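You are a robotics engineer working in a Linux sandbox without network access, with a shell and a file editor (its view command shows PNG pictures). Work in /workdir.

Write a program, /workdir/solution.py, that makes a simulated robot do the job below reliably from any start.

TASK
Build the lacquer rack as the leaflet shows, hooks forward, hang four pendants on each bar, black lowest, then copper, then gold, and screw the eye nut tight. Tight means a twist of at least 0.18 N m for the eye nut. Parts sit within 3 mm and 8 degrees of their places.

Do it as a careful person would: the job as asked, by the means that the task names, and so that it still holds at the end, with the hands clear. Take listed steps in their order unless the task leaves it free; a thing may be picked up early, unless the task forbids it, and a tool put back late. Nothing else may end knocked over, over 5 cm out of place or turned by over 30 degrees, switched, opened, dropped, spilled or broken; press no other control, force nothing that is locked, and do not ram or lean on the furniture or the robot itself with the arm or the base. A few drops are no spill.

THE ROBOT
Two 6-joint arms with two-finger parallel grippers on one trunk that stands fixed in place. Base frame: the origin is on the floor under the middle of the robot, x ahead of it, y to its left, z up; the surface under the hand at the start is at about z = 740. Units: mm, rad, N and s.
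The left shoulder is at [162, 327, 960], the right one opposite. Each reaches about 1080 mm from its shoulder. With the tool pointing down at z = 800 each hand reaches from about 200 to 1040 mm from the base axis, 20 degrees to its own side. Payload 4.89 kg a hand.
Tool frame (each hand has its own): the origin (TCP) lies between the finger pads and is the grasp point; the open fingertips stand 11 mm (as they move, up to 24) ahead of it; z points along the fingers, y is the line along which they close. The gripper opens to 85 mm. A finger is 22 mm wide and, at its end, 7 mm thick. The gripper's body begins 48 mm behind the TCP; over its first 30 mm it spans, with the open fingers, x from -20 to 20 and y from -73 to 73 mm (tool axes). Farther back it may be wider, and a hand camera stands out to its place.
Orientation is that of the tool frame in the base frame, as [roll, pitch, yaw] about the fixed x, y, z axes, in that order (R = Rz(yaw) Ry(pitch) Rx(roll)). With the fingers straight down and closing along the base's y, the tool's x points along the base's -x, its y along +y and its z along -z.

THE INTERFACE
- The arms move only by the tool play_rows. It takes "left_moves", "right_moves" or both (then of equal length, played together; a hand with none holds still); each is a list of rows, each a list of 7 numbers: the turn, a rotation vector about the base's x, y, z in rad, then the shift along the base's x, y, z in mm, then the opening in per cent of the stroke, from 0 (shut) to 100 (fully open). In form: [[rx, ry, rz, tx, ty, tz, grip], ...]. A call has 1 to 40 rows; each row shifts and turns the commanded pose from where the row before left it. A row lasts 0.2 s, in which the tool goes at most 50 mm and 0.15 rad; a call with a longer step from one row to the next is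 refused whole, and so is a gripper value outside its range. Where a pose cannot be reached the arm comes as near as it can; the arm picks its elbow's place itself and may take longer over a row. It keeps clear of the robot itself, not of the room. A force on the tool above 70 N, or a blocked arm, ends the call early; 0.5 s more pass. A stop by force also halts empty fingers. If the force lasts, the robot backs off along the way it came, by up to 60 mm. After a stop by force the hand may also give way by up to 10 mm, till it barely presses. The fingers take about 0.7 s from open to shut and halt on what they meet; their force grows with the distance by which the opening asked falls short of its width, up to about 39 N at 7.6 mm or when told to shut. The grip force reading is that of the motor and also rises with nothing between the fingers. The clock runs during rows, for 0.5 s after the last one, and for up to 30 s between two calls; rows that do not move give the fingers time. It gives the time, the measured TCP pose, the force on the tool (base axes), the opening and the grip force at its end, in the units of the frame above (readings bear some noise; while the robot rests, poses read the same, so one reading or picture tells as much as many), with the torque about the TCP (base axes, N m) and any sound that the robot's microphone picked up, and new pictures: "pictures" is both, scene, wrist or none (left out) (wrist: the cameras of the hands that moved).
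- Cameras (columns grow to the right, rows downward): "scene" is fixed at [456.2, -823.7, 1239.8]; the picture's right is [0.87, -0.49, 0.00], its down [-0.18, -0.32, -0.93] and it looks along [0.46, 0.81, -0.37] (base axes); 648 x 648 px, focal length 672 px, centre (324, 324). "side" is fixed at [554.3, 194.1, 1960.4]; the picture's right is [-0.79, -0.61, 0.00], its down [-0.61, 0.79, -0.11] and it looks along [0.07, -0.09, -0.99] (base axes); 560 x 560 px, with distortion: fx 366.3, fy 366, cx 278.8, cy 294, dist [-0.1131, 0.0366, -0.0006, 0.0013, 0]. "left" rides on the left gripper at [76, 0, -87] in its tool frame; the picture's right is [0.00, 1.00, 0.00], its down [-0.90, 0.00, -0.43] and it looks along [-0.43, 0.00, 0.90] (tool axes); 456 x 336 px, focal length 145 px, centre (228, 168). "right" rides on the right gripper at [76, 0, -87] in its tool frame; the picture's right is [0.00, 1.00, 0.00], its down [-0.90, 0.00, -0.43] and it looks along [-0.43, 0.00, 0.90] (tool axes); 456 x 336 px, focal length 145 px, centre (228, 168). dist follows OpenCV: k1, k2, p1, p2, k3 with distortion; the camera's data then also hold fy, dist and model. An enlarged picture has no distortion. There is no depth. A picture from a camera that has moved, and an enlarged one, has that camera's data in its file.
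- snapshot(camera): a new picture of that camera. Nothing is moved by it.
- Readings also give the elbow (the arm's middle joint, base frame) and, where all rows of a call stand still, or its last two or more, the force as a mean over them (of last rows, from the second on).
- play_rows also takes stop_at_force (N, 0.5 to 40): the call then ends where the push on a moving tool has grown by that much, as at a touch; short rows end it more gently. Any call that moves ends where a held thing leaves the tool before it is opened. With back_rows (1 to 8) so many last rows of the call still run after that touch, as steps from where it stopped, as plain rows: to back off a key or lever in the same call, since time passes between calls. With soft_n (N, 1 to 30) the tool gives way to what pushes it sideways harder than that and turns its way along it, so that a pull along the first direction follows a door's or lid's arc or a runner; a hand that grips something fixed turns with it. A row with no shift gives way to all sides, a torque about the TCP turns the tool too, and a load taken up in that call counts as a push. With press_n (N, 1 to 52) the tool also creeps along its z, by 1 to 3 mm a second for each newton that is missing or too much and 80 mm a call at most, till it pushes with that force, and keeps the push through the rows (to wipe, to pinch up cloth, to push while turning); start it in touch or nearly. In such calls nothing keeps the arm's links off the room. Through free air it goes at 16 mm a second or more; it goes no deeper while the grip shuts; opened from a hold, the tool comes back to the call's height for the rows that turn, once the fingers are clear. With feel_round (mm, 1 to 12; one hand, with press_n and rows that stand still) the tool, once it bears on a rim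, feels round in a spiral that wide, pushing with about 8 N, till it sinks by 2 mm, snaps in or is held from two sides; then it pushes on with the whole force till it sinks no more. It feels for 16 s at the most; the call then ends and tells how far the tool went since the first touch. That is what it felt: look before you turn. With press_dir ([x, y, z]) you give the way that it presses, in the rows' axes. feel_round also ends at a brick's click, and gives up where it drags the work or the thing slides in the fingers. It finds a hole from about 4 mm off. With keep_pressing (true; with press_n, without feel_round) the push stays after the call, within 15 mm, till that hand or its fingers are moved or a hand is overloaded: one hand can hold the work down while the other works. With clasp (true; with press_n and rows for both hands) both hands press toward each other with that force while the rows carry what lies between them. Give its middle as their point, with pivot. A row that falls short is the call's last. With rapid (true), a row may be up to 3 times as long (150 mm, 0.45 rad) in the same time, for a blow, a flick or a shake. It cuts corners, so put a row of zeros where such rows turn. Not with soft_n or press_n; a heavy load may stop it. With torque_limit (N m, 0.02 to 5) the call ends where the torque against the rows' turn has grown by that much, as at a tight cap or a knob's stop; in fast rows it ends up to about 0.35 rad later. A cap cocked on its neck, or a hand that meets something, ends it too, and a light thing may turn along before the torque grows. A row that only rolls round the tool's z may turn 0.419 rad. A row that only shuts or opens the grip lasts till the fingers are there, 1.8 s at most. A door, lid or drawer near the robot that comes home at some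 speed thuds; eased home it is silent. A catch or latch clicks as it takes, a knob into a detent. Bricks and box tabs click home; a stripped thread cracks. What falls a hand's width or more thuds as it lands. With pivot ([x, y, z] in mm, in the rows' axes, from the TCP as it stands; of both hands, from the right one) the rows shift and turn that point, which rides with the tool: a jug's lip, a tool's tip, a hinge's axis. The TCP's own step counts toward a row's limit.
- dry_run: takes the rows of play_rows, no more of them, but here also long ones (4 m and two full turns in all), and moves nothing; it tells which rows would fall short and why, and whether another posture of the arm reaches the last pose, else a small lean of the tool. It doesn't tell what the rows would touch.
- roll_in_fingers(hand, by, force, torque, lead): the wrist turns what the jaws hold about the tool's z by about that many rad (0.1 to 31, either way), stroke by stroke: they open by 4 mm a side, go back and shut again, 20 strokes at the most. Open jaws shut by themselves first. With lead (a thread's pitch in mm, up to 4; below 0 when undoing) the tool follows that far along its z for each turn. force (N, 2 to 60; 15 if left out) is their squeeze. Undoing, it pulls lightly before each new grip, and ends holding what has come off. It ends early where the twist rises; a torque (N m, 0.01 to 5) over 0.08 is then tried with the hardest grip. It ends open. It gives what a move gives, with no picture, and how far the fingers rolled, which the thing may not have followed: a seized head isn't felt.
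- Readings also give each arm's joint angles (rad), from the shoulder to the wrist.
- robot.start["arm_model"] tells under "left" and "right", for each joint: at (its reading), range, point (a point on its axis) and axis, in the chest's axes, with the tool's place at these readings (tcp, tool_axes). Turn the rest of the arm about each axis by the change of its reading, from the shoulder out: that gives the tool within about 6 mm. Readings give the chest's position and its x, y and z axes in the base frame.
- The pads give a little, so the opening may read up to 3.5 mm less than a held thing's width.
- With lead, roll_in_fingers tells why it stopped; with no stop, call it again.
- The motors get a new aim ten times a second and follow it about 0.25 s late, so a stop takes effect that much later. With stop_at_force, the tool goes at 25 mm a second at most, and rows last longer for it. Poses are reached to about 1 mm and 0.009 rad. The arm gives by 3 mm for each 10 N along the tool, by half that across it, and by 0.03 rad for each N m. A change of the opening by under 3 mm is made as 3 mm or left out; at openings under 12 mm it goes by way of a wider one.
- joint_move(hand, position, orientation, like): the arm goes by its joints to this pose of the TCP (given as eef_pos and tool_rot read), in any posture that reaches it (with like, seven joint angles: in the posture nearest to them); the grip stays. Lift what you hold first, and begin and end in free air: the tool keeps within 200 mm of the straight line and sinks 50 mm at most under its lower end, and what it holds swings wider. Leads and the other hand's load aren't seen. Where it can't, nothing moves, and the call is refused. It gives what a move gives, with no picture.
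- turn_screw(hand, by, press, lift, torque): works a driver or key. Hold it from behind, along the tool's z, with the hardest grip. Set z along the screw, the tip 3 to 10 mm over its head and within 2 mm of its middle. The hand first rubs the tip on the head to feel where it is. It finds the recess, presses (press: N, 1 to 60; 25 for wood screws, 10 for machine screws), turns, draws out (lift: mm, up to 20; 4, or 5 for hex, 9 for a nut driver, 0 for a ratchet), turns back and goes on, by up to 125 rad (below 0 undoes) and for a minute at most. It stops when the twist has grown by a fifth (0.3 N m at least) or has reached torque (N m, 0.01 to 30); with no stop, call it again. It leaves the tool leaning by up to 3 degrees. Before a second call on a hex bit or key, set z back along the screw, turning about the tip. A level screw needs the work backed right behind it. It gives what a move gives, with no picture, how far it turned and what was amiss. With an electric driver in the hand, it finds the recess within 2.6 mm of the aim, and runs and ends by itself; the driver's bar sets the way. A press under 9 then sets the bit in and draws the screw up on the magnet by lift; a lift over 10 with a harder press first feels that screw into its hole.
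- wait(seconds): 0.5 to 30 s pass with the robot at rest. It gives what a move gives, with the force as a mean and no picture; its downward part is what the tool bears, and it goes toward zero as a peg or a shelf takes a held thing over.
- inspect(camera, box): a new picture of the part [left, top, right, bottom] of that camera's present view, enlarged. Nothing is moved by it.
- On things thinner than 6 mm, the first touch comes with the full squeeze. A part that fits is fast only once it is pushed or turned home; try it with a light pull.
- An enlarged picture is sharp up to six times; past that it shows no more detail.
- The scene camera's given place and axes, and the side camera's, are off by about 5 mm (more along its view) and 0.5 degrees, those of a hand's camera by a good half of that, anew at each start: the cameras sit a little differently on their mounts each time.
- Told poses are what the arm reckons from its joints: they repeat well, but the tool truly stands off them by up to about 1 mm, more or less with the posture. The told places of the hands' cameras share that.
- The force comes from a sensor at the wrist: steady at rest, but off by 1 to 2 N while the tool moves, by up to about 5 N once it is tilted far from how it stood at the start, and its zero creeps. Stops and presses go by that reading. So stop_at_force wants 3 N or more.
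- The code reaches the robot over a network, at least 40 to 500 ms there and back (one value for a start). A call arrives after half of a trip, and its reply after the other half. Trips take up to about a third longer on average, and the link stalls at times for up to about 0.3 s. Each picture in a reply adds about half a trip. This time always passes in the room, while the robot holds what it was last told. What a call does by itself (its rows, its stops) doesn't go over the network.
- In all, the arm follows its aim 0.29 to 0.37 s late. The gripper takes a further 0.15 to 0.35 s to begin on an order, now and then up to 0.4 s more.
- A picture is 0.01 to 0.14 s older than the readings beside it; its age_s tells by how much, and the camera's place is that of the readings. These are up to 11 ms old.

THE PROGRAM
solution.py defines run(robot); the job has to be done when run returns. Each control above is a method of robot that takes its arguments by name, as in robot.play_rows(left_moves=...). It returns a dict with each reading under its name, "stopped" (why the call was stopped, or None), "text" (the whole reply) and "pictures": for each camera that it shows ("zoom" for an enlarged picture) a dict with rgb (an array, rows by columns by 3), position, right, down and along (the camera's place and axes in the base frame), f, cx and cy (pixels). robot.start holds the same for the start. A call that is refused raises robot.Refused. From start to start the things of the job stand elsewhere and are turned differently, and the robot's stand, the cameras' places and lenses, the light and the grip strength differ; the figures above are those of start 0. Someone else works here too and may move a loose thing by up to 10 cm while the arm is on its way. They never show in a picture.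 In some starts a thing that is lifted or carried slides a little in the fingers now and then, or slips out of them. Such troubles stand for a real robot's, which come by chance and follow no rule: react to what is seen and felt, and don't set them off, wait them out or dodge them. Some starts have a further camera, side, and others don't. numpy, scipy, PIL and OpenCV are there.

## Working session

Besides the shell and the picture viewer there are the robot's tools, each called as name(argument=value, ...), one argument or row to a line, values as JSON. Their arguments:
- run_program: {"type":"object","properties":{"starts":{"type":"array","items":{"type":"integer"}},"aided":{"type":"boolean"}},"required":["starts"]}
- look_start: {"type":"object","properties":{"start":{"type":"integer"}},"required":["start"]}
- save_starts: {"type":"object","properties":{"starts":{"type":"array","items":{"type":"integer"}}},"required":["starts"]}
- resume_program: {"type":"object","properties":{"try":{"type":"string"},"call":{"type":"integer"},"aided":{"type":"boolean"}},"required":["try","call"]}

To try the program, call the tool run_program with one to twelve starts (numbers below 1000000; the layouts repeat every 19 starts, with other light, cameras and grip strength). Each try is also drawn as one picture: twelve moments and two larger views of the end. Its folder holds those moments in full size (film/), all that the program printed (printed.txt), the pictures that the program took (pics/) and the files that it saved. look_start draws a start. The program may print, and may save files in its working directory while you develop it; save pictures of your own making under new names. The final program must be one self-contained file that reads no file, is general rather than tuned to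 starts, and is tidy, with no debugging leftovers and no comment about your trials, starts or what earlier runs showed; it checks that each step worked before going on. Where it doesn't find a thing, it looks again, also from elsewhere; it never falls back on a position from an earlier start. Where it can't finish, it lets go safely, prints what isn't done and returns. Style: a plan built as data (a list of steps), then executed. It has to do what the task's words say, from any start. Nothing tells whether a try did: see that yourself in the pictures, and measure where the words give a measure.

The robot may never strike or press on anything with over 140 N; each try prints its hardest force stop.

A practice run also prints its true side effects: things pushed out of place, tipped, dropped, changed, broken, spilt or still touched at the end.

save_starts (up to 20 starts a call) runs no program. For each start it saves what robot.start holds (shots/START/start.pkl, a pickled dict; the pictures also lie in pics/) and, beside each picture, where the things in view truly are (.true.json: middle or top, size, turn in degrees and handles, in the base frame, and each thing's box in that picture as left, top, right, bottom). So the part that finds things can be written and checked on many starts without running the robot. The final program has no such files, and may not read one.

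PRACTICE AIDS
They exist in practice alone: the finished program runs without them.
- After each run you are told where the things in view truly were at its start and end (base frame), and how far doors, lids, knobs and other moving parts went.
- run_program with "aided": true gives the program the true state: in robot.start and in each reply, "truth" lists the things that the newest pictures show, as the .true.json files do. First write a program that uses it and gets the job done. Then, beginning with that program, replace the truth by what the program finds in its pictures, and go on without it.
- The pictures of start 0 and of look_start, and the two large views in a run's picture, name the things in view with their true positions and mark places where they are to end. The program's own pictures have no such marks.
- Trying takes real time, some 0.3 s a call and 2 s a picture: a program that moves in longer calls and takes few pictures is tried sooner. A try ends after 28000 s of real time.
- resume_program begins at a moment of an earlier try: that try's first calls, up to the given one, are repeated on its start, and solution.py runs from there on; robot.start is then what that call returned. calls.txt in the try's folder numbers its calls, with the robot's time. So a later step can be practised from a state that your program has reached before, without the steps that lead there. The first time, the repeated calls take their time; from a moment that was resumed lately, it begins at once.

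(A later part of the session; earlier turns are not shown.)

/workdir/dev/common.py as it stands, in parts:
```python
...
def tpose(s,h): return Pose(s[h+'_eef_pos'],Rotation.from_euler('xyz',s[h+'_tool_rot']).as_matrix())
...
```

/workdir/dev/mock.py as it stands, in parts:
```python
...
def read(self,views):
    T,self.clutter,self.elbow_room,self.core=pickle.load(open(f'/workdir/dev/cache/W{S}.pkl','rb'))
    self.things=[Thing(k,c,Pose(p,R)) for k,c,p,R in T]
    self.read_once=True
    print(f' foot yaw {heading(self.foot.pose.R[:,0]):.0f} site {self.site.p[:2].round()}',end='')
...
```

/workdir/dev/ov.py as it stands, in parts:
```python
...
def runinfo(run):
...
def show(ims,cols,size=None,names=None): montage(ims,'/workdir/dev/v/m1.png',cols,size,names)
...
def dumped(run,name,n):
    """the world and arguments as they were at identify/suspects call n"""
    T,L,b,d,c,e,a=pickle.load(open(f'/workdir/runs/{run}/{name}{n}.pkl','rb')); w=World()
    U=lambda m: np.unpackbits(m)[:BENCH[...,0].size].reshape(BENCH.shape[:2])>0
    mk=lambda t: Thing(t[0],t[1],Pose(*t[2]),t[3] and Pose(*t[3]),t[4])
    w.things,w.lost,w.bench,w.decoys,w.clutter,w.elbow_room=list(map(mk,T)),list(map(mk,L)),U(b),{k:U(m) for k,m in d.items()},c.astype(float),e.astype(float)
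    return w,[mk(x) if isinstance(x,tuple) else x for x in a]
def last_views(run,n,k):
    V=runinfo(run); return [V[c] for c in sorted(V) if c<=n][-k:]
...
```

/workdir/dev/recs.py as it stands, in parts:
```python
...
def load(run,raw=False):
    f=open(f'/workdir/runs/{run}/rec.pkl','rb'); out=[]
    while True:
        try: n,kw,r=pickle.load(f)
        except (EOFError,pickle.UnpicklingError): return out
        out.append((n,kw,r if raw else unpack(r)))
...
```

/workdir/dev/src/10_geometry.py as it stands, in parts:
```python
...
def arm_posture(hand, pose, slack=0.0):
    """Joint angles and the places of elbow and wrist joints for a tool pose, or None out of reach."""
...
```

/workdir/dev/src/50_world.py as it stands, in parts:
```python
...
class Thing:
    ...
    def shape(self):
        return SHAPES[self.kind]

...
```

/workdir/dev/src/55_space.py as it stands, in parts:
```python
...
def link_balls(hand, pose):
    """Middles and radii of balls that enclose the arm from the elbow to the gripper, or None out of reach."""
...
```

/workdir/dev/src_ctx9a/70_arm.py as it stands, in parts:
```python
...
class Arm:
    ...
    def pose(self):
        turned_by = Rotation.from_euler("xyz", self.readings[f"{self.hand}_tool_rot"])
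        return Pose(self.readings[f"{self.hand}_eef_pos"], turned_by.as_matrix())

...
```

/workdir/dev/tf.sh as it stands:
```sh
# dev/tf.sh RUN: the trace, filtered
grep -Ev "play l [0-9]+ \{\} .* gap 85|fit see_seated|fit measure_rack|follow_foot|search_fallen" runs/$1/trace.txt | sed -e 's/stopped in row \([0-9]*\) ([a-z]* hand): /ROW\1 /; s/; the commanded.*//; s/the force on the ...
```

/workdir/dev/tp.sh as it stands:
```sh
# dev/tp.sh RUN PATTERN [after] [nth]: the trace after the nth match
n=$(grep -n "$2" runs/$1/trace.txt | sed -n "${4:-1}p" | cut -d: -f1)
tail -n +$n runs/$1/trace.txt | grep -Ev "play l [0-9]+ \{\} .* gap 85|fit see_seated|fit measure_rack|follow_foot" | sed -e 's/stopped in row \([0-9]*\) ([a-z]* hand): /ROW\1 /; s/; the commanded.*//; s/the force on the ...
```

run_program(
  starts=[1,5,7,8,16,13,17,18],
)

```text
start 1: the program ran to its end; ended at 893 s after 330 calls; force stops 0; side effects: none; picture: runs/024_start1/film.png
truly, at the start (base frame, mm): rack foot middle [802.0, -78.0, 859.0], turned -87.0 degrees; spacer sleeve middle [664.0, 66.0, 767.0], turned 180.0 degrees; hook bar middle [633.0, -156.0, 748.0], turned -99.0 degrees; black fan pendant middle [705.0, 85.0, 770.0], turned -90.0 degrees; black fan pendant middle [741.0, -325.0, 770.0], turned -90.0 degrees; black fan pendant middle [813.0, 85.0, 770.0], turned -90.0 degrees; black fan pendant middle [849.0, -325.0, 770.0], turned -90.0 degrees; spacer sleeve middle [685.0, 169.0, 767.0], turned 82.0 degrees; hook bar middle [903.0, -150.0, 748.0], turned -89.0 degrees; copper fan pendant middle [705.0, -325.0, 770.0], turned -90.0 degrees; copper fan pendant middle [777.0, 85.0, 770.0], turned -90.0 degrees; copper fan pendant middle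 [813.0, -325.0, 770.0], turned -90.0 degrees; copper fan pendant middle [885.0, 85.0, 770.0], turned -90.0 degrees; spacer sleeve middle [1002.0, -386.0, 767.0], turned -94.0 degrees; hook bar middle [974.0, -120.0, 748.0], turned -90.0 degrees; gold fan pendant middle [741.0, 85.0, 770.0], turned -90.0 degrees
truly, at the end (base frame, mm): rack foot middle [547.0, -123.0, 859.0], turned -87.0 degrees; spacer sleeve middle [572.0, -121.0, 783.0], turned 93.0 degrees; hook bar middle [561.0, -122.0, 818.0], turned -87.0 degrees; black fan pendant middle [551.0, -85.0, 800.0], turned -87.0 degrees; black fan pendant middle [555.0, -160.0, 800.0], turned -87.0 degrees; black fan pendant middle [546.0, -10.0, 800.0], turned -87.0 degrees; black fan pendant middle [559.0, -235.0, 800.0], turned -87.0 degrees; spacer sleeve middle [685.0, 169.0, 767.0], turned 82.0 degrees; hook bar middle [903.0, -150.0, 748.0], turned -89.0 degrees; copper fan pendant middle [705.0, -325.0, 770.0], turned -90.0 degrees; copper fan pendant middle [777.0, 85.0, 770.0], turned -90.0 degrees; copper fan pendant middle [813.0, -324.0, 770.0], turned -90.0 degrees; copper fan pendant middle [885.0, 85.0, 770.0], turned -90.0 degrees; spacer sleeve middle [830.0, -210.0, 767.0], turned -95.0 degrees; hook bar middle [861.0, 197.0, 748.0], turned -1.0 degrees; gold fan pendant middle [741.0, 85.0, 770.0], turned -90.0 degrees
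black pendant 3: INJECTED drop
The rack is built.
[330 calls, wall 1409 s, cpu 235 s, 267 MB]

start 5: the program ran to its end; ended at 2005 s after 643 calls; force stops 0; side effects: black pendant0 on the floor; copper pendant0 is still touched; picture: runs/024_start5/film.png
truly, at the start (base frame, mm): rack foot middle [755.0, 30.0, 859.0], turned -90.0 degrees; spacer sleeve middle [760.0, 154.0, 767.0], turned -113.0 degrees; hook bar middle [563.0, 74.0, 748.0], turned -54.0 degrees; black fan pendant middle [655.0, 235.0, 770.0], turned -90.0 degrees; black fan pendant middle [691.0, -175.0, 770.0], turned -90.0 degrees; black fan pendant middle [763.0, 235.0, 770.0], turned -90.0 degrees; black fan pendant middle [799.0, -175.0, 770.0], turned -90.0 degrees; spacer sleeve middle [794.0, 331.0, 767.0], turned -136.0 degrees; hook bar middle [861.0, 30.0, 748.0], turned -90.0 degrees; copper fan pendant middle [655.0, -175.0, 770.0], turned -90.0 degrees; copper fan pendant middle [727.0, 235.0, 770.0], turned -90.0 degrees; copper fan pendant middle [763.0, -175.0, 770.0], turned -90.0 degrees; copper fan pendant middle [835.0, 235.0, 770.0], turned -90.0 degrees; spacer sleeve middle [699.0, -103.0, 767.0], turned 139.0 degrees; hook bar middle [924.0, 30.0, 748.0], turned -90.0 degrees; gold fan pendant middle [691.0, 235.0, 770.0], turned -90.0 degrees
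truly, at the end (base frame, mm): rack foot middle [497.0, 30.0, 859.0], turned -90.0 degrees; spacer sleeve middle [760.0, 154.0, 767.0], turned -113.0 degrees; hook bar middle [523.0, 310.0, 748.0], turned -144.0 degrees; black fan pendant middle [148.0, -439.0, 2.0], turned -22.0 degrees; black fan pendant middle [503.0, -9.0, 801.0], turned -90.0 degrees; black fan pendant middle [503.0, 66.0, 799.0], turned -90.0 degrees; black fan pendant middle [502.0, 142.0, 797.0], turned -90.0 degrees; spacer sleeve middle [794.0, 331.0, 767.0], turned -136.0 degrees; hook bar middle [811.0, 16.0, 748.0], turned -75.0 degrees; copper fan pendant middle [653.0, -175.0, 770.0], turned -90.0 degrees; copper fan pendant middle [727.0, 235.0, 770.0], turned -90.0 degrees; copper fan pendant middle [763.0, -175.0, 770.0], turned -90.0 degrees; copper fan pendant middle [835.0, 235.0, 770.0], turned -90.0 degrees; spacer sleeve middle [522.0, 29.0, 783.0], turned -26.0 degrees; hook bar middle [511.0, 30.0, 818.0], turned -90.0 degrees; gold fan pendant middle [691.0, 235.0, 770.0], turned -90.0 degrees
black pendant 1: INJECTED drop
find the parts: there is no free way for the left hand
black pendant 1: the black pendant doesn't go on
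black pendant 3: stopped in row 6 (right hand): the held thing left the tool; the commanded pose is now the measured one
lay the far parts within reach: INJECTED drop
black pendant 4: the black pendant isn't where it was
clear the foot's way: the black pendant isn't where it was
black pendant 4: the black pendant isn't where it was
ABORT too many troubles: stopped in row 13 (right hand): the arm was blocked (forearm on something outside); the commanded pose is now the measured one
[643 calls, wall 2896 s, cpu 444 s, 295 MB]

start 7: the program ran to its end; ended at 990 s after 380 calls; force stops 0; side effects: none; picture: runs/024_start7/film.png
truly, at the start (base frame, mm): rack foot middle [660.0, -83.0, 859.0], turned -89.0 degrees; spacer sleeve middle [563.0, 48.0, 767.0], turned -118.0 degrees; hook bar middle [491.0, -136.0, 748.0], turned 91.0 degrees; black fan pendant middle [555.0, 135.0, 770.0], turned -90.0 degrees; black fan pendant middle [591.0, -275.0, 770.0], turned -90.0 degrees; black fan pendant middle [663.0, 135.0, 770.0], turned -90.0 degrees; black fan pendant middle [699.0, -275.0, 770.0], turned -90.0 degrees; spacer sleeve middle [649.0, 63.0, 767.0], turned 55.0 degrees; hook bar middle [761.0, -70.0, 748.0], turned -90.0 degrees; copper fan pendant middle [555.0, -275.0, 770.0], turned -90.0 degrees; copper fan pendant middle [627.0, 135.0, 770.0], turned -90.0 degrees; copper fan pendant middle [663.0, -275.0, 770.0], turned -90.0 degrees; copper fan pendant middle [735.0, 135.0, 770.0], turned -90.0 degrees; spacer sleeve middle [673.0, -211.0, 767.0], turned -41.0 degrees; hook bar middle [824.0, -70.0, 748.0], turned -90.0 degrees; gold fan pendant middle [591.0, 135.0, 770.0], turned -90.0 degrees
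truly, at the end (base frame, mm): rack foot middle [476.0, -68.0, 859.0], turned -88.0 degrees; spacer sleeve middle [440.0, 150.0, 767.0], turned -118.0 degrees; hook bar middle [451.0, -390.0, 748.0], turned 91.0 degrees; black fan pendant middle [485.0, -181.0, 800.0], turned -88.0 degrees; black fan pendant middle [482.0, -105.0, 800.0], turned -88.0 degrees; black fan pendant middle [481.0, -30.0, 800.0], turned -88.0 degrees; black fan pendant middle [478.0, 45.0, 800.0], turned -88.0 degrees; spacer sleeve middle [501.0, -68.0, 783.0], turned -39.0 degrees; hook bar middle [761.0, -70.0, 748.0], turned -90.0 degrees; copper fan pendant middle [555.0, -275.0, 770.0], turned -90.0 degrees; copper fan pendant middle [627.0, 135.0, 770.0], turned -90.0 degrees; copper fan pendant middle [663.0, -275.0, 770.0], turned -90.0 degrees; copper fan pendant middle [735.0, 135.0, 770.0], turned -90.0 degrees; spacer sleeve middle [673.0, -211.0, 767.0], turned -41.0 degrees; hook bar middle [489.0, -68.0, 818.0], turned -88.0 degrees; gold fan pendant middle [591.0, 135.0, 770.0], turned -90.0 degrees
black pendant 1: INJECTED drop
lay the far parts within reach: stopped in row 7 (right hand): the held thing left the tool; the commanded pose is now the measured one
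black pendant 4: INJECTED drop
The rack is built.
[380 calls, wall 1622 s, cpu 237 s, 273 MB]

start 8: the program ran to its end; ended at 1196 s after 456 calls; force stops 0; side effects: none; picture: runs/024_start8/film.png
truly, at the start (base frame, mm): rack foot middle [622.0, -49.0, 859.0], turned -73.0 degrees; spacer sleeve middle [819.0, 199.0, 767.0], turned -90.0 degrees; hook bar middle [417.0, 0.0, 748.0], turned -87.0 degrees; black fan pendant middle [555.0, 185.0, 770.0], turned -90.0 degrees; black fan pendant middle [591.0, -225.0, 770.0], turned -90.0 degrees; black fan pendant middle [663.0, 185.0, 770.0], turned -90.0 degrees; black fan pendant middle [699.0, -225.0, 770.0], turned -90.0 degrees; spacer sleeve middle [676.0, 90.0, 767.0], turned -113.0 degrees; hook bar middle [783.0, -4.0, 748.0], turned -93.0 degrees; copper fan pendant middle [555.0, -225.0, 770.0], turned -90.0 degrees; copper fan pendant middle [627.0, 185.0, 770.0], turned -90.0 degrees; copper fan pendant middle [663.0, -225.0, 770.0], turned -90.0 degrees; copper fan pendant middle [735.0, 185.0, 770.0], turned -90.0 degrees; spacer sleeve middle [808.0, -268.0, 767.0], turned -150.0 degrees; hook bar middle [709.0, 311.0, 748.0], turned -163.0 degrees; gold fan pendant middle [591.0, 185.0, 770.0], turned -90.0 degrees
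truly, at the end (base frame, mm): rack foot middle [478.0, -27.0, 859.0], turned -72.0 degrees; spacer sleeve middle [819.0, 199.0, 767.0], turned -90.0 degrees; hook bar middle [491.0, -23.0, 818.0], turned -73.0 degrees; black fan pendant middle [473.0, 11.0, 800.0], turned -73.0 degrees; black fan pendant middle [495.0, -60.0, 800.0], turned -73.0 degrees; black fan pendant middle [516.0, -132.0, 800.0], turned 107.0 degrees; black fan pendant middle [451.0, 82.0, 800.0], turned -73.0 degrees; spacer sleeve middle [501.0, -19.0, 783.0], turned 179.0 degrees; hook bar middle [698.0, -23.0, 748.0], turned -123.0 degrees; copper fan pendant middle [555.0, -225.0, 770.0], turned -90.0 degrees; copper fan pendant middle [627.0, 185.0, 770.0], turned -90.0 degrees; copper fan pendant middle [663.0, -225.0, 770.0], turned -90.0 degrees; copper fan pendant middle [735.0, 185.0, 770.0], turned -90.0 degrees; spacer sleeve middle [808.0, -268.0, 767.0], turned -150.0 degrees; hook bar middle [709.0, 311.0, 748.0], turned -163.0 degrees; gold fan pendant middle [591.0, 185.0, 770.0], turned -90.0 degrees
bar 1: the bar isn't where it was
black pendant 2: INJECTED drop
black pendant 2: stopped in row 3 (right hand): the held thing left the tool; the commanded pose is now the measured one
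black pendant 3: INJECTED drop
The rack is built.
[456 calls, wall 1917 s, cpu 305 s, 290 MB]

start 16: the program ran to its end; ended at 965 s after 323 calls; force stops 0; side effects: none; picture: runs/024_start16/film.png
truly, at the start (base frame, mm): rack foot middle [708.0, -14.0, 859.0], turned -95.0 degrees; spacer sleeve middle [612.0, 93.0, 767.0], turned 48.0 degrees; hook bar middle [497.0, -55.0, 748.0], turned 149.0 degrees; black fan pendant middle [605.0, 185.0, 770.0], turned -90.0 degrees; black fan pendant middle [641.0, -225.0, 770.0], turned -90.0 degrees; black fan pendant middle [713.0, 185.0, 770.0], turned -90.0 degrees; black fan pendant middle [749.0, -225.0, 770.0], turned -90.0 degrees; spacer sleeve middle [739.0, 303.0, 767.0], turned 142.0 degrees; hook bar middle [811.0, -20.0, 748.0], turned -90.0 degrees; copper fan pendant middle [605.0, -225.0, 770.0], turned -90.0 degrees; copper fan pendant middle [677.0, 185.0, 770.0], turned -90.0 degrees; copper fan pendant middle [713.0, -225.0, 770.0], turned -90.0 degrees; copper fan pendant middle [785.0, 185.0, 770.0], turned -90.0 degrees; spacer sleeve middle [694.0, -164.0, 767.0], turned -28.0 degrees; hook bar middle [874.0, -20.0, 748.0], turned -90.0 degrees; gold fan pendant middle [641.0, 185.0, 770.0], turned -90.0 degrees
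truly, at the end (base frame, mm): rack foot middle [479.0, -16.0, 859.0], turned -96.0 degrees; spacer sleeve middle [504.0, -18.0, 783.0], turned -48.0 degrees; hook bar middle [449.0, -324.0, 748.0], turned 119.0 degrees; black fan pendant middle [473.0, -129.0, 800.0], turned -96.0 degrees; black fan pendant middle [480.0, -55.0, 800.0], turned -96.0 degrees; black fan pendant middle [488.0, 21.0, 800.0], turned -96.0 degrees; black fan pendant middle [496.0, 94.0, 800.0], turned -96.0 degrees; spacer sleeve middle [739.0, 303.0, 767.0], turned 142.0 degrees; hook bar middle [811.0, -20.0, 748.0], turned -90.0 degrees; copper fan pendant middle [605.0, -225.0, 770.0], turned -90.0 degrees; copper fan pendant middle [677.0, 185.0, 770.0], turned -90.0 degrees; copper fan pendant middle [713.0, -225.0, 770.0], turned -90.0 degrees; copper fan pendant middle [785.0, 185.0, 770.0], turned -90.0 degrees; spacer sleeve middle [694.0, -164.0, 767.0], turned -28.0 degrees; hook bar middle [492.0, -18.0, 818.0], turned -96.0 degrees; gold fan pendant middle [641.0, 185.0, 770.0], turned -90.0 degrees
black pendant 1: INJECTED drop
black pendant 4: INJECTED drop
The rack is built.
[323 calls, wall 1476 s, cpu 194 s, 272 MB]

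start 13: the program ran to its end; ended at 753 s after 327 calls; force stops 0; side effects: none; picture: runs/024_start13/film.png
truly, at the start (base frame, mm): rack foot middle [774.0, -104.0, 859.0], turned -87.0 degrees; spacer sleeve middle [612.0, 48.0, 767.0], turned -153.0 degrees; hook bar middle [560.0, -189.0, 748.0], turned -61.0 degrees; black fan pendant middle [705.0, 85.0, 770.0], turned -90.0 degrees; black fan pendant middle [741.0, -325.0, 770.0], turned -90.0 degrees; black fan pendant middle [813.0, 85.0, 770.0], turned -90.0 degrees; black fan pendant middle [849.0, -325.0, 770.0], turned -90.0 degrees; spacer sleeve middle [733.0, 185.0, 767.0], turned -139.0 degrees; hook bar middle [884.0, -140.0, 748.0], turned -95.0 degrees; copper fan pendant middle [705.0, -325.0, 770.0], turned -90.0 degrees; copper fan pendant middle [777.0, 85.0, 770.0], turned -90.0 degrees; copper fan pendant middle [813.0, -325.0, 770.0], turned -90.0 degrees; copper fan pendant middle [885.0, 85.0, 770.0], turned -90.0 degrees; spacer sleeve middle [810.0, -243.0, 767.0], turned -20.0 degrees; hook bar middle [965.0, -136.0, 748.0], turned -89.0 degrees; gold fan pendant middle [741.0, 85.0, 770.0], turned -90.0 degrees
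truly, at the end (base frame, mm): rack foot middle [545.0, -123.0, 859.0], turned -87.0 degrees; spacer sleeve middle [571.0, -122.0, 783.0], turned 120.0 degrees; hook bar middle [550.0, -426.0, 748.0], turned -60.0 degrees; black fan pendant middle [549.0, -85.0, 800.0], turned -87.0 degrees; black fan pendant middle [553.0, -161.0, 800.0], turned -87.0 degrees; black fan pendant middle [546.0, -10.0, 800.0], turned -87.0 degrees; black fan pendant middle [557.0, -236.0, 800.0], turned -87.0 degrees; spacer sleeve middle [733.0, 185.0, 767.0], turned -139.0 degrees; hook bar middle [559.0, -123.0, 818.0], turned -87.0 degrees; copper fan pendant middle [705.0, -325.0, 770.0], turned -90.0 degrees; copper fan pendant middle [777.0, 85.0, 770.0], turned -90.0 degrees; copper fan pendant middle [813.0, -325.0, 770.0], turned -90.0 degrees; copper fan pendant middle [885.0, 85.0, 770.0], turned -90.0 degrees; spacer sleeve middle [810.0, -243.0, 767.0], turned -20.0 degrees; hook bar middle [566.0, -557.0, 748.0], turned 152.0 degrees; gold fan pendant middle [741.0, 85.0, 770.0], turned -90.0 degrees
clear the foot's way: stopped in row 8 (right hand): the held thing left the tool; the commanded pose is now the measured one
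lay the far parts within reach: stopped in row 5 (right hand): the held thing left the tool; the commanded pose is now the measured one
black pendant 3: INJECTED drop
The rack is built.
[327 calls, wall 1169 s, cpu 170 s, 274 MB]

start 17: the program ran to its end; ended at 745 s after 293 calls; force stops 0; side effects: none; picture: runs/024_start17/film.png
truly, at the start (base frame, mm): rack foot middle [782.0, 71.0, 859.0], turned -86.0 degrees; spacer sleeve middle [824.0, 214.0, 767.0], turned 116.0 degrees; hook bar middle [613.0, 110.0, 748.0], turned -102.0 degrees; black fan pendant middle [705.0, 285.0, 770.0], turned -90.0 degrees; black fan pendant middle [741.0, -125.0, 770.0], turned -90.0 degrees; black fan pendant middle [813.0, 285.0, 770.0], turned -90.0 degrees; black fan pendant middle [849.0, -125.0, 770.0], turned -90.0 degrees; spacer sleeve middle [655.0, 378.0, 767.0], turned 94.0 degrees; hook bar middle [897.0, 108.0, 748.0], turned -91.0 degrees; copper fan pendant middle [705.0, -125.0, 770.0], turned -90.0 degrees; copper fan pendant middle [777.0, 285.0, 770.0], turned -90.0 degrees; copper fan pendant middle [813.0, -125.0, 770.0], turned -90.0 degrees; copper fan pendant middle [885.0, 285.0, 770.0], turned -90.0 degrees; spacer sleeve middle [963.0, -151.0, 767.0], turned -120.0 degrees; hook bar middle [974.0, 80.0, 748.0], turned -90.0 degrees; gold fan pendant middle [741.0, 285.0, 770.0], turned -90.0 degrees
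truly, at the end (base frame, mm): rack foot middle [547.0, 74.0, 859.0], turned -86.0 degrees; spacer sleeve middle [572.0, 76.0, 783.0], turned -44.0 degrees; hook bar middle [560.0, 75.0, 818.0], turned -86.0 degrees; black fan pendant middle [550.0, 112.0, 800.0], turned -86.0 degrees; black fan pendant middle [555.0, 37.0, 800.0], turned -86.0 degrees; black fan pendant middle [545.0, 187.0, 800.0], turned -86.0 degrees; black fan pendant middle [560.0, -38.0, 800.0], turned -86.0 degrees; spacer sleeve middle [655.0, 378.0, 767.0], turned 94.0 degrees; hook bar middle [897.0, 108.0, 748.0], turned -91.0 degrees; copper fan pendant middle [705.0, -125.0, 770.0], turned -90.0 degrees; copper fan pendant middle [777.0, 285.0, 770.0], turned -90.0 degrees; copper fan pendant middle [813.0, -125.0, 770.0], turned -90.0 degrees; copper fan pendant middle [885.0, 285.0, 770.0], turned -90.0 degrees; spacer sleeve middle [963.0, -151.0, 767.0], turned -120.0 degrees; hook bar middle [889.0, 403.0, 748.0], turned 179.0 degrees; gold fan pendant middle [741.0, 285.0, 770.0], turned -90.0 degrees
black pendant 2: INJECTED drop
black pendant 4: INJECTED drop
The rack is built.
[293 calls, wall 1216 s, cpu 168 s, 274 MB]

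start 18: the program ran to its end; ended at 715 s after 296 calls; force stops 0; side effects: none; picture: runs/024_start18/film.png
truly, at the start (base frame, mm): rack foot middle [733.0, 76.0, 859.0], turned -84.0 degrees; spacer sleeve middle [935.0, 361.0, 767.0], turned 13.0 degrees; hook bar middle [536.0, 45.0, 748.0], turned -105.0 degrees; black fan pendant middle [655.0, 235.0, 770.0], turned -90.0 degrees; black fan pendant middle [691.0, -175.0, 770.0], turned -90.0 degrees; black fan pendant middle [763.0, 235.0, 770.0], turned -90.0 degrees; black fan pendant middle [799.0, -175.0, 770.0], turned -90.0 degrees; spacer sleeve middle [857.0, -43.0, 767.0], turned -143.0 degrees; hook bar middle [728.0, 349.0, 748.0], turned -12.0 degrees; copper fan pendant middle [655.0, -175.0, 770.0], turned -90.0 degrees; copper fan pendant middle [727.0, 235.0, 770.0], turned -90.0 degrees; copper fan pendant middle [763.0, -175.0, 770.0], turned -90.0 degrees; copper fan pendant middle [835.0, 235.0, 770.0], turned -90.0 degrees; spacer sleeve middle [787.0, -82.0, 767.0], turned 132.0 degrees; hook bar middle [924.0, 30.0, 748.0], turned -90.0 degrees; gold fan pendant middle [691.0, 235.0, 770.0], turned -90.0 degrees
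truly, at the end (base frame, mm): rack foot middle [497.0, 28.0, 859.0], turned -84.0 degrees; spacer sleeve middle [935.0, 361.0, 767.0], turned 13.0 degrees; hook bar middle [490.0, -304.0, 748.0], turned -75.0 degrees; black fan pendant middle [513.0, -83.0, 800.0], turned -85.0 degrees; black fan pendant middle [506.0, -9.0, 800.0], turned -85.0 degrees; black fan pendant middle [500.0, 66.0, 800.0], turned -85.0 degrees; black fan pendant middle [493.0, 140.0, 800.0], turned -85.0 degrees; spacer sleeve middle [857.0, -43.0, 767.0], turned -143.0 degrees; hook bar middle [728.0, 349.0, 748.0], turned -12.0 degrees; copper fan pendant middle [655.0, -175.0, 770.0], turned -90.0 degrees; copper fan pendant middle [727.0, 235.0, 770.0], turned -90.0 degrees; copper fan pendant middle [763.0, -175.0, 770.0], turned -90.0 degrees; copper fan pendant middle [835.0, 235.0, 770.0], turned -90.0 degrees; spacer sleeve middle [523.0, 30.0, 783.0], turned -132.0 degrees; hook bar middle [511.0, 30.0, 818.0], turned -85.0 degrees; gold fan pendant middle [691.0, 235.0, 770.0], turned -90.0 degrees
black pendant 1: INJECTED drop
black pendant 4: INJECTED drop
The rack is built.
[296 calls, wall 1124 s, cpu 138 s, 274 MB]
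```

```bash
cd /workdir; bash dev/tf.sh 024_start5 | grep -E "PICK|TROUBLE|  ->|EXAMINE|CRASH" | cut -c1-150 | tail -n +8
```

```text
[83 242s]   -> nut(556,-277,754)up(0.95,0.00,-0.32)
[83 242s] PICK nut (557,-269,757) right w26 lean43>86 s12 -> (560,-270,745) up (-0.22,0.00,0.97)
[92 286s] EXAMINE nut(562,-269,754)up(-0.22,0.00,0.97)
[98 308s]   -> nut(561,-272,749)up(-0.00,-0.00,1.00)
[98 308s] PICK sleeve (699,-103,740) right w26 lean40>-105 s16 -> (522,30,756) up (0.00,0.00,1.00)
[110 374s] PICK bar (707,2,740) left w22 lean40>-41 s13 -> (522,30,810) up (0.00,0.00,1.00)
[123 413s] PICK black pendant (655,235,770) left w50 lean15>0 s2 -> (502,67,800) up (0.00,0.00,1.00)
[128 432s] TROUBLE INJECTED drop
[167 510s] EXAMINE bar(822,18,749)up(0.00,0.00,1.00)
[174 545s]   -> bar(822,19,749)up(0.00,-0.00,1.00)
[174 545s] EXAMINE black (1067,-596,756)up(0.82,0.00,0.57)
[174 545s]   -> nothing
[174 545s] EXAMINE black (568,328,742)up(1.00,0.00,0.00)
[174 545s] TROUBLE there is no free way for the left hand
[174 545s] TROUBLE there is no free way for the left hand
[212 652s] EXAMINE black (355,-391,765)up(0.00,0.00,1.00)
[218 682s]   -> black (356,-392,764)up(-0.00,0.46,0.89)
[218 682s] PICK black pendant (356,-392,764) right w50 lean31>-131 s7 -> (502,67,800) up (0.00,0.00,1.00)
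[237 751s] TROUBLE the black pendant doesn't go on
[280 842s] EXAMINE black (835,-30,742)up(1.00,0.00,0.00)
[286 873s]   -> nothing
[286 873s] EXAMINE black (845,-70,742)up(1.00,0.00,0.00)
[292 905s]   -> black (954,-87,779)up(0.25,0.44,0.86)
[292 905s] PICK black pendant (763,235,770) left w50 lean15>0 s1 -> (502,67,800) up (0.00,0.00,1.00)
[304 950s] PICK black pendant (691,-175,770) right w50 lean15>-0 s2 -> (503,-8,800) up (0.00,0.00,1.00)
[316 980s] PICK black pendant (799,-175,770) right w50 lean15>-0 s8 -> (502,142,800) up (0.00,0.00,1.00)
[321 996s] TROUBLE ROW6 the held thing left the tool
[360 1071s] EXAMINE black (794,-22,765)up(0.00,0.00,1.00)
[366 1105s]   -> black (795,-22,765)up(0.00,-0.60,0.80)
[366 1105s] PICK black pendant (795,-22,765) right w50 lean32>-61 s10 -> (650,-30,753) up (0.87,0.07,0.50)
[371 1141s] TROUBLE INJECTED drop
[410 1220s] EXAMINE black (648,-36,742)up(1.00,0.00,0.00)
[416 1250s]   -> black (649,-36,742)up(1.00,0.00,-0.00)
[416 1250s] PICK black pendant (649,-36,742) right w50 lean0>97 s10 -> (650,-30,742) up (1.00,0.00,0.00)
[426 1293s] PICK black pendant (650,-30,742) right w50 lean42>61 s12 -> (650,-30,765) up (0.00,0.00,1.00)
[437 1325s] PICK black pendant (652,-31,765) right w50 lean15>150 s21 -> (501,142,800) up (0.00,0.00,1.00)
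[448 1353s] PICK black pendant (954,-87,779) right w1 lean40>15 s109 -> (841,-46,779) up (0.25,0.44,0.86)
[450 1363s] TROUBLE the black pendant isn't where it was
[487 1436s] EXAMINE black (500,285,742)up(1.00,0.00,0.00)
[494 1472s]   -> nothing
[494 1472s] EXAMINE black (800,105,742)up(1.00,0.00,0.00)
[500 1503s]   -> nothing
[500 1503s] EXAMINE black (808,78,742)up(1.00,0.00,0.00)
[506 1533s]   -> nothing
[506 1533s] EXAMINE black (954,-87,769)up(0.25,0.44,0.86)
[513 1558s]   -> nothing
[513 1558s] EXAMINE black (650,-31,759)up(0.86,0.07,0.50)
[519 1586s]   -> nothing
[519 1586s] EXAMINE black (721,-157,770)up(0.04,0.00,1.00)
[525 1618s]   -> nothing
[525 1618s] EXAMINE black (356,-392,769)up(-0.00,-0.46,0.89)
[531 1649s]   -> nothing
[531 1649s] EXAMINE black (447,67,770)up(0.00,-0.00,1.00)
[538 1681s]   -> black (550,22,766)up(0.22,-0.48,-0.85)
[538 1681s] PICK black pendant (550,22,766) left w50 lean28>-177 s1 -> (650,30,746) up (1.00,-0.04,-0.08)
[540 1700s] TROUBLE the black pendant isn't where it was
[577 1776s] EXAMINE black (1067,-595,756)up(0.82,0.00,0.57)
[578 1791s]   -> nothing
[578 1791s] EXAMINE black (795,112,742)up(1.00,0.00,0.00)
[584 1814s]   -> nothing
[584 1814s] EXAMINE black (840,-50,742)up(1.00,0.00,0.00)
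[591 1848s]   -> black (955,-83,764)up(0.54,0.35,-0.77)
[591 1848s] PICK black pendant (955,-83,764) left w50 lean48>5 s-0 -> (740,-60,754) up (0.87,-0.25,-0.43)
[594 1872s] TROUBLE the black pendant isn't where it was
[631 1946s] EXAMINE black (964,66,765)up(0.37,0.00,0.93)
[638 1972s]   -> black (961,-52,789)up(0.01,0.47,0.88)
[638 1972s] PICK black pendant (961,-52,789) right w1 lean55>0 s116 -> (856,-52,789) up (0.01,0.47,0.88)
[643 2004s] TROUBLE ROW13 the arm was blocked (forearm on something outside)
```

View /workdir/runs/024_start5/film.png

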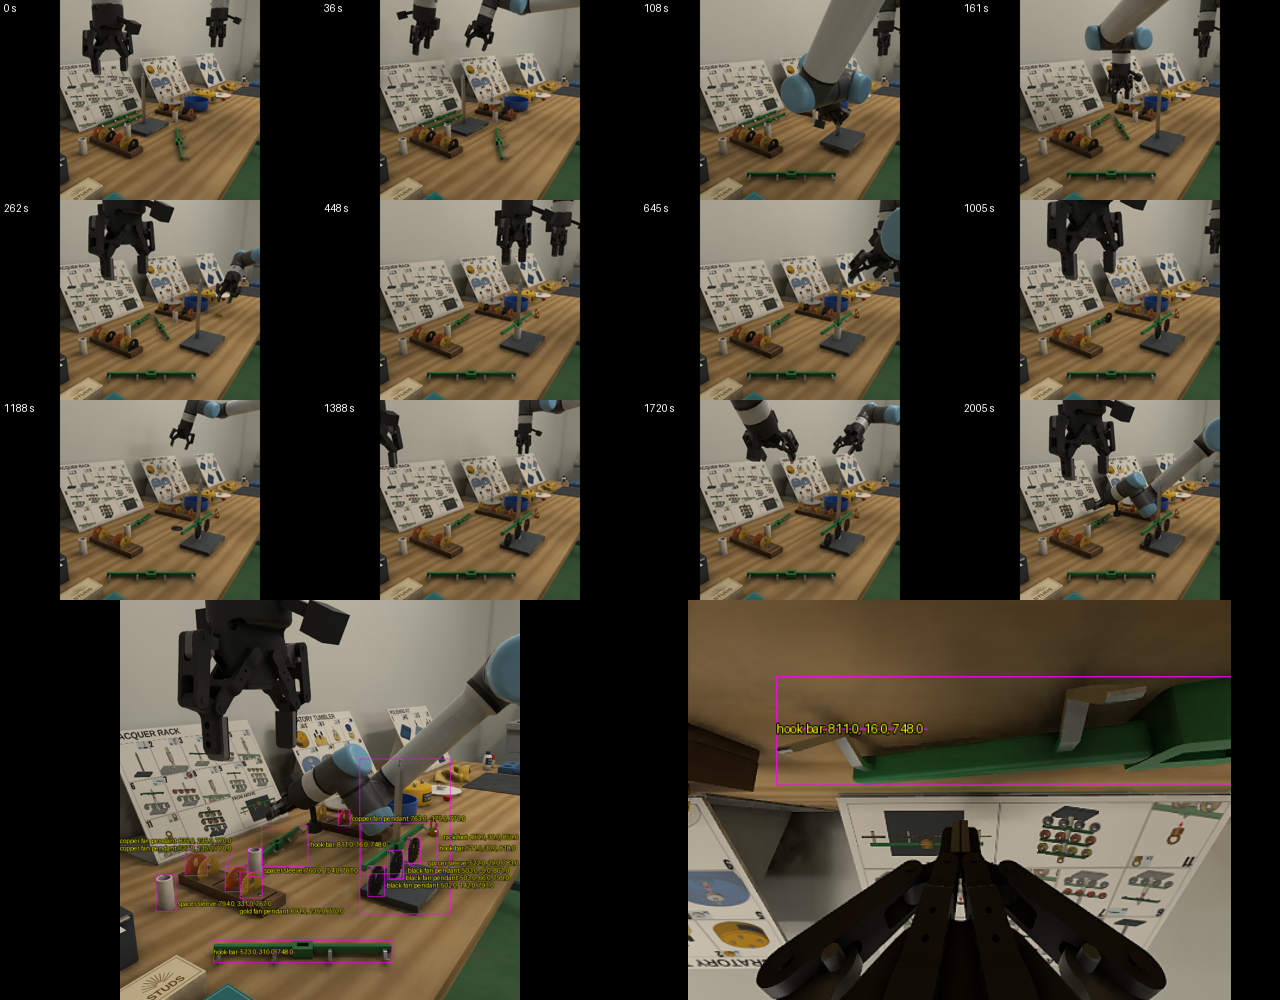

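```bash
cd /workdir; export OMP_NUM_THREADS=1 OPENBLAS_NUM_THREADS=1; bash dev/tp.sh 024_start5 "EXAMINE black (355,-391" 45 1 170 | grep -v best_spin; grep -E "^\[(292|538|591|638) " runs/024_start5/trace.txt | grep -E "search_fallen|best_spin" | cut -c1-200
```

```text
[212 652s] EXAMINE black (355,-391,765)up(0.00,0.00,1.00)
[218 682s] search_fallen m0.64/0.51 n427 at (355.6,-391.6,763.7) up(0.00,-0.52,0.85) | m0.64/0.51 n427 at (355.6,-391.6,763.7) up(0.00,-0.52,0.85)
[218 682s]   -> black (356,-392,764)up(-0.00,0.46,0.89)
[218 682s] PICK black pendant (356,-392,764) right w50 lean31>-131 s7 -> (502,67,800) up (0.00,0.00,1.00)
[220 700s]   fit see_resting pendant m0.58 e0.00 n204 d (0.4,-0.2,0.0) (-0.0,-0.0,0.6) at (356.0,-391.8,764.3) -9.6
[221 705s] p r 8 {'stop_': 10} (367.3,-386.9,777.6) F (0.0,0.1,1.7) gap 60.1 
[222 708s] p r 1 {} (367.3,-386.8,777.7) F (0.1,0.0,1.4) gap 49.9 
[224 715s]   fit see_held pendant m0.53 e0.00 n223 d (-0.9,-0.0,-0.7) (-0.4,-3.2,-0.0) at (446.3,66.6,815.6) -179.6
[224 715s]   fit see_held pendant m0.59 e0.00 n223 d (-2.1,-0.0,0.5) (-8.5,-5.6,-0.0) at (445.1,66.6,816.8) -179.2
[225 715s]   fit hang bar m0.86 e0.68 n86 d (-0.0,0.1,0.0) (1.4,0.0,-0.3) at (521.7,30.0,810.0) 179.9
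[226 726s] p r 40 {'stop_': 8} (487.0,60.2,823.4) F (-6.4,-0.5,-2.2) gap 49.9 ROW40 touch
[229 732s]   fit see_held pendant m0.67 e0.00 n221 d (0.2,-0.1,0.2) (0.4,-1.8,-1.0) at (447.0,66.3,817.2) 179.3
[229 732s]   fit see_held pendant m0.67 e0.00 n221 d (0.1,-0.2,0.3) (0.7,-2.1,-1.2) at (446.9,66.3,817.3) 179.1
[230 732s]   fit hang bar m0.84 e0.77 n90 d (0.0,-0.3,0.0) (1.0,0.0,0.0) at (521.7,29.7,810.0) -179.7
[231 737s] p r 14 {'stop_': 8} (481.2,59.6,827.7) F (-3.5,0.5,-4.3) gap 49.9 ROW12 touch
[234 742s]   fit see_held pendant m0.65 e0.00 n220 d (0.1,0.0,-0.0) (-0.1,-0.2,-0.1) at (447.4,67.1,817.7) -179.6
[234 742s]   fit see_held pendant m0.66 e0.00 n221 d (-0.0,-0.0,0.0) (-0.1,-0.1,-0.1) at (447.4,67.1,817.8) -179.5
[235 742s]   fit hang bar m0.90 e0.77 n85 d (0.0,-0.4,0.0) (0.8,0.0,0.2) at (521.7,29.5,810.0) -179.6
[236 747s] p r 14 {'stop_': 8} (481.4,60.0,825.9) F (-3.3,-1.2,-4.0) gap 49.9 ROW12 touch
[237 751s] TROUBLE the black pendant doesn't go on
[238 752s] p r 1 {} (439.6,58.9,832.9) F (-0.6,-0.8,-2.2) gap 49.9 
[240 762s] p r 2 {'stop_': 10} (366.2,-380.4,778.9) F (1.3,-1.5,4.0) gap 49.9 ROW2 touch
[242 765s] p r 1 {} (366.4,-380.5,780.2) F (0.3,-0.9,5.4) gap 60.8 
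[280 842s] review [('pendant', 'black')]
[280 842s] suspects black (835,-30,742)up(1.00,0.00,0.00) black (845,-70,742)up(1.00,0.00,0.00) black (495,288,742)up(1.00,0.00,0.00) black (356,-392,769)up(-0.00,-0.46,0
[280 842s] EXAMINE black (835,-30,742)up(1.00,0.00,0.00)
[286 873s] search_fallen m0.26/0.29 n87 at (951.3,-63.9,784.2) up(0.28,-0.96,-0.07) | m0.38/0.39 n93 at (768.8,-126.5,783.9) up(-0.37,-0.79,-0.49)
[286 873s]   -> nothing
[286 873s] EXAMINE black (845,-70,742)up(1.00,0.00,0.00)
[292 905s] search_fallen m0.53/0.49 n166 at (954.2,-86.6,779.4) up(0.25,0.44,0.86) | m0.51/0.34 n151 at (955.9,-97.3,772.6) up(0.24,-0.36,0.90)
[292 905s]   -> black (954,-87,779)up(0.25,0.44,0.86)
[292 905s] PICK black pendant (763,235,770) left w50 lean15>0 s1 -> (502,67,800) up (0.00,0.00,1.00)
[295 927s]   fit see_resting pendant m0.80 e0.00 n154 d (-0.7,-0.2,0.1) (0.2,2.3,-0.0) at (761.9,234.5,770.1) -179.9
[296 932s] p l 8 {'stop_': 10} (752.6,234.3,784.8) F (0.1,0.8,0.3) gap 60.5 
[297 935s] p l 1 {} (752.9,234.6,785.4) F (0.5,0.5,0.6) gap 49.5 
[299 940s]   fit see_held pendant m0.68 e0.00 n222 d (0.2,0.0,0.4) (-0.4,-4.8,-0.0) at (446.8,67.0,817.8) -179.6
[299 940s]   fit see_held pendant m0.69 e0.00 n222 d (-0.5,-0.0,1.0) (-0.1,-6.3,-0.0) at (446.1,67.0,818.5) -179.6
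[300 940s]   fit hang bar m0.87 e0.70 n88 d (0.0,-0.5,0.0) (1.0,0.0,0.1) at (522.1,29.4,810.0) -179.5
[292 905s] search_fallen m0.53/0.49 n166 at (954.2,-86.6,779.4) up(0.25,0.44,0.86) | m0.51/0.34 n151 at (955.9,-97.3,772.6) up(0.24,-0.36,0.90)
[292 905s] best_spin m0.07/0.09 n354 at (842.0,-72.1,742.6) up(1.00,0.01,0.03)
[538 1681s] search_fallen m0.41/0.12 n136 at (549.8,54.5,765.8) up(0.22,0.56,-0.80) | m0.68/0.53 n89 at (550.1,22.1,765.7) up(0.22,-0.48,-0.85)
[538 1681s] best_spin m0.13/0.13 n415 at (443.9,65.9,770.5) up(0.04,-0.06,-1.00)
[591 1848s] search_fallen m0.62/0.61 n112 at (955.4,-82.8,764.5) up(0.54,0.35,-0.77) | m0.49/0.49 n100 at (948.9,-98.2,773.8) up(0.59,-0.75,0.30)
[591 1848s] best_spin m0.04/0.05 n369 at (837.2,-49.8,741.6) up(1.00,-0.00,0.01)
[638 1972s] search_fallen m0.63/0.61 n51 at (960.9,-51.7,789.3) up(0.01,0.47,0.88) | m0.52/0.34 n301 at (938.8,168.7,757.3) up(0.68,0.71,-0.17)
[638 1972s] best_spin m0.30/0.23 n526 at (963.8,64.6,766.5) up(0.40,-0.83,0.39)
```

```bash
cd /workdir; export OMP_NUM_THREADS=1 OPENBLAS_NUM_THREADS=1; cat > /tmp/t2.py <<'E'
exec(open('/workdir/dev/ov.py').read())
L=recs.load('024_start5',True)
for n,kw,r in L[-3:]:
    if 'right_eef_pos' in r: print(n,len(kw.get('right_moves',[])),r['right_eef_pos'],r['right_tool_rot'],r['right_joint angles'],r['right_elbow'],r['stopped'])
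r=L[-1][2]; P=tpose(r,'right'); print(arm_posture('right',P,.3))
w,a=dumped('024_start5','identify',638)
b,rad=link_balls('right',P)
for t in w.things:
    d=cKDTree(t.pose@t.shape.skin).query(b)[0]-rad
    if d.min()<25: print(t.name,t.pose.p.round(),d.min().round(1),d.argmin(),b[d.argmin()].round())
V=runinfo('024_start5')
show([V[c].raw for c in sorted(V) if 219<=c<=232][:6]+[v.raw for v in last_views('024_start5',538,3)],3,420)
E
python3 /tmp/t2.py
```

```text
play_rows 9 [946.0, -51.9, 806.9] [3.135, 0.96, 3.136] [0.318, 1.222, 0.0, 1.011, 3.168, 1.827, 0.19] [437.1, -288.9, 1106.1] None
play_rows 21 [894.2, -52.1, 791.7] [3.131, 0.974, 3.131] [0.34, 1.162, 0.0, 1.213, 3.32, 1.848, 0.202] [425.0, -282.8, 1128.9] stopped in row 13 (right hand): the arm was blocked (forearm on something outside); the commanded pose is now the measured one
(array([0.34, 1.16, 1.21, 3.32, 1.85, 0.2 ]), array([[ 427.47, -289.43, 1128.94],
       [ 683.73, -198.38,  846.61],
       [ 638.86,  -72.11,  846.61],
       [ 693.94,  -52.54,  927.75]]))
copper pendant [ 655. -175.  770.] -0.1 13 [ 681. -192.  847.]
gold pendant [ 727. -175.  770.] 9.7 13 [ 681. -192.  847.]
```

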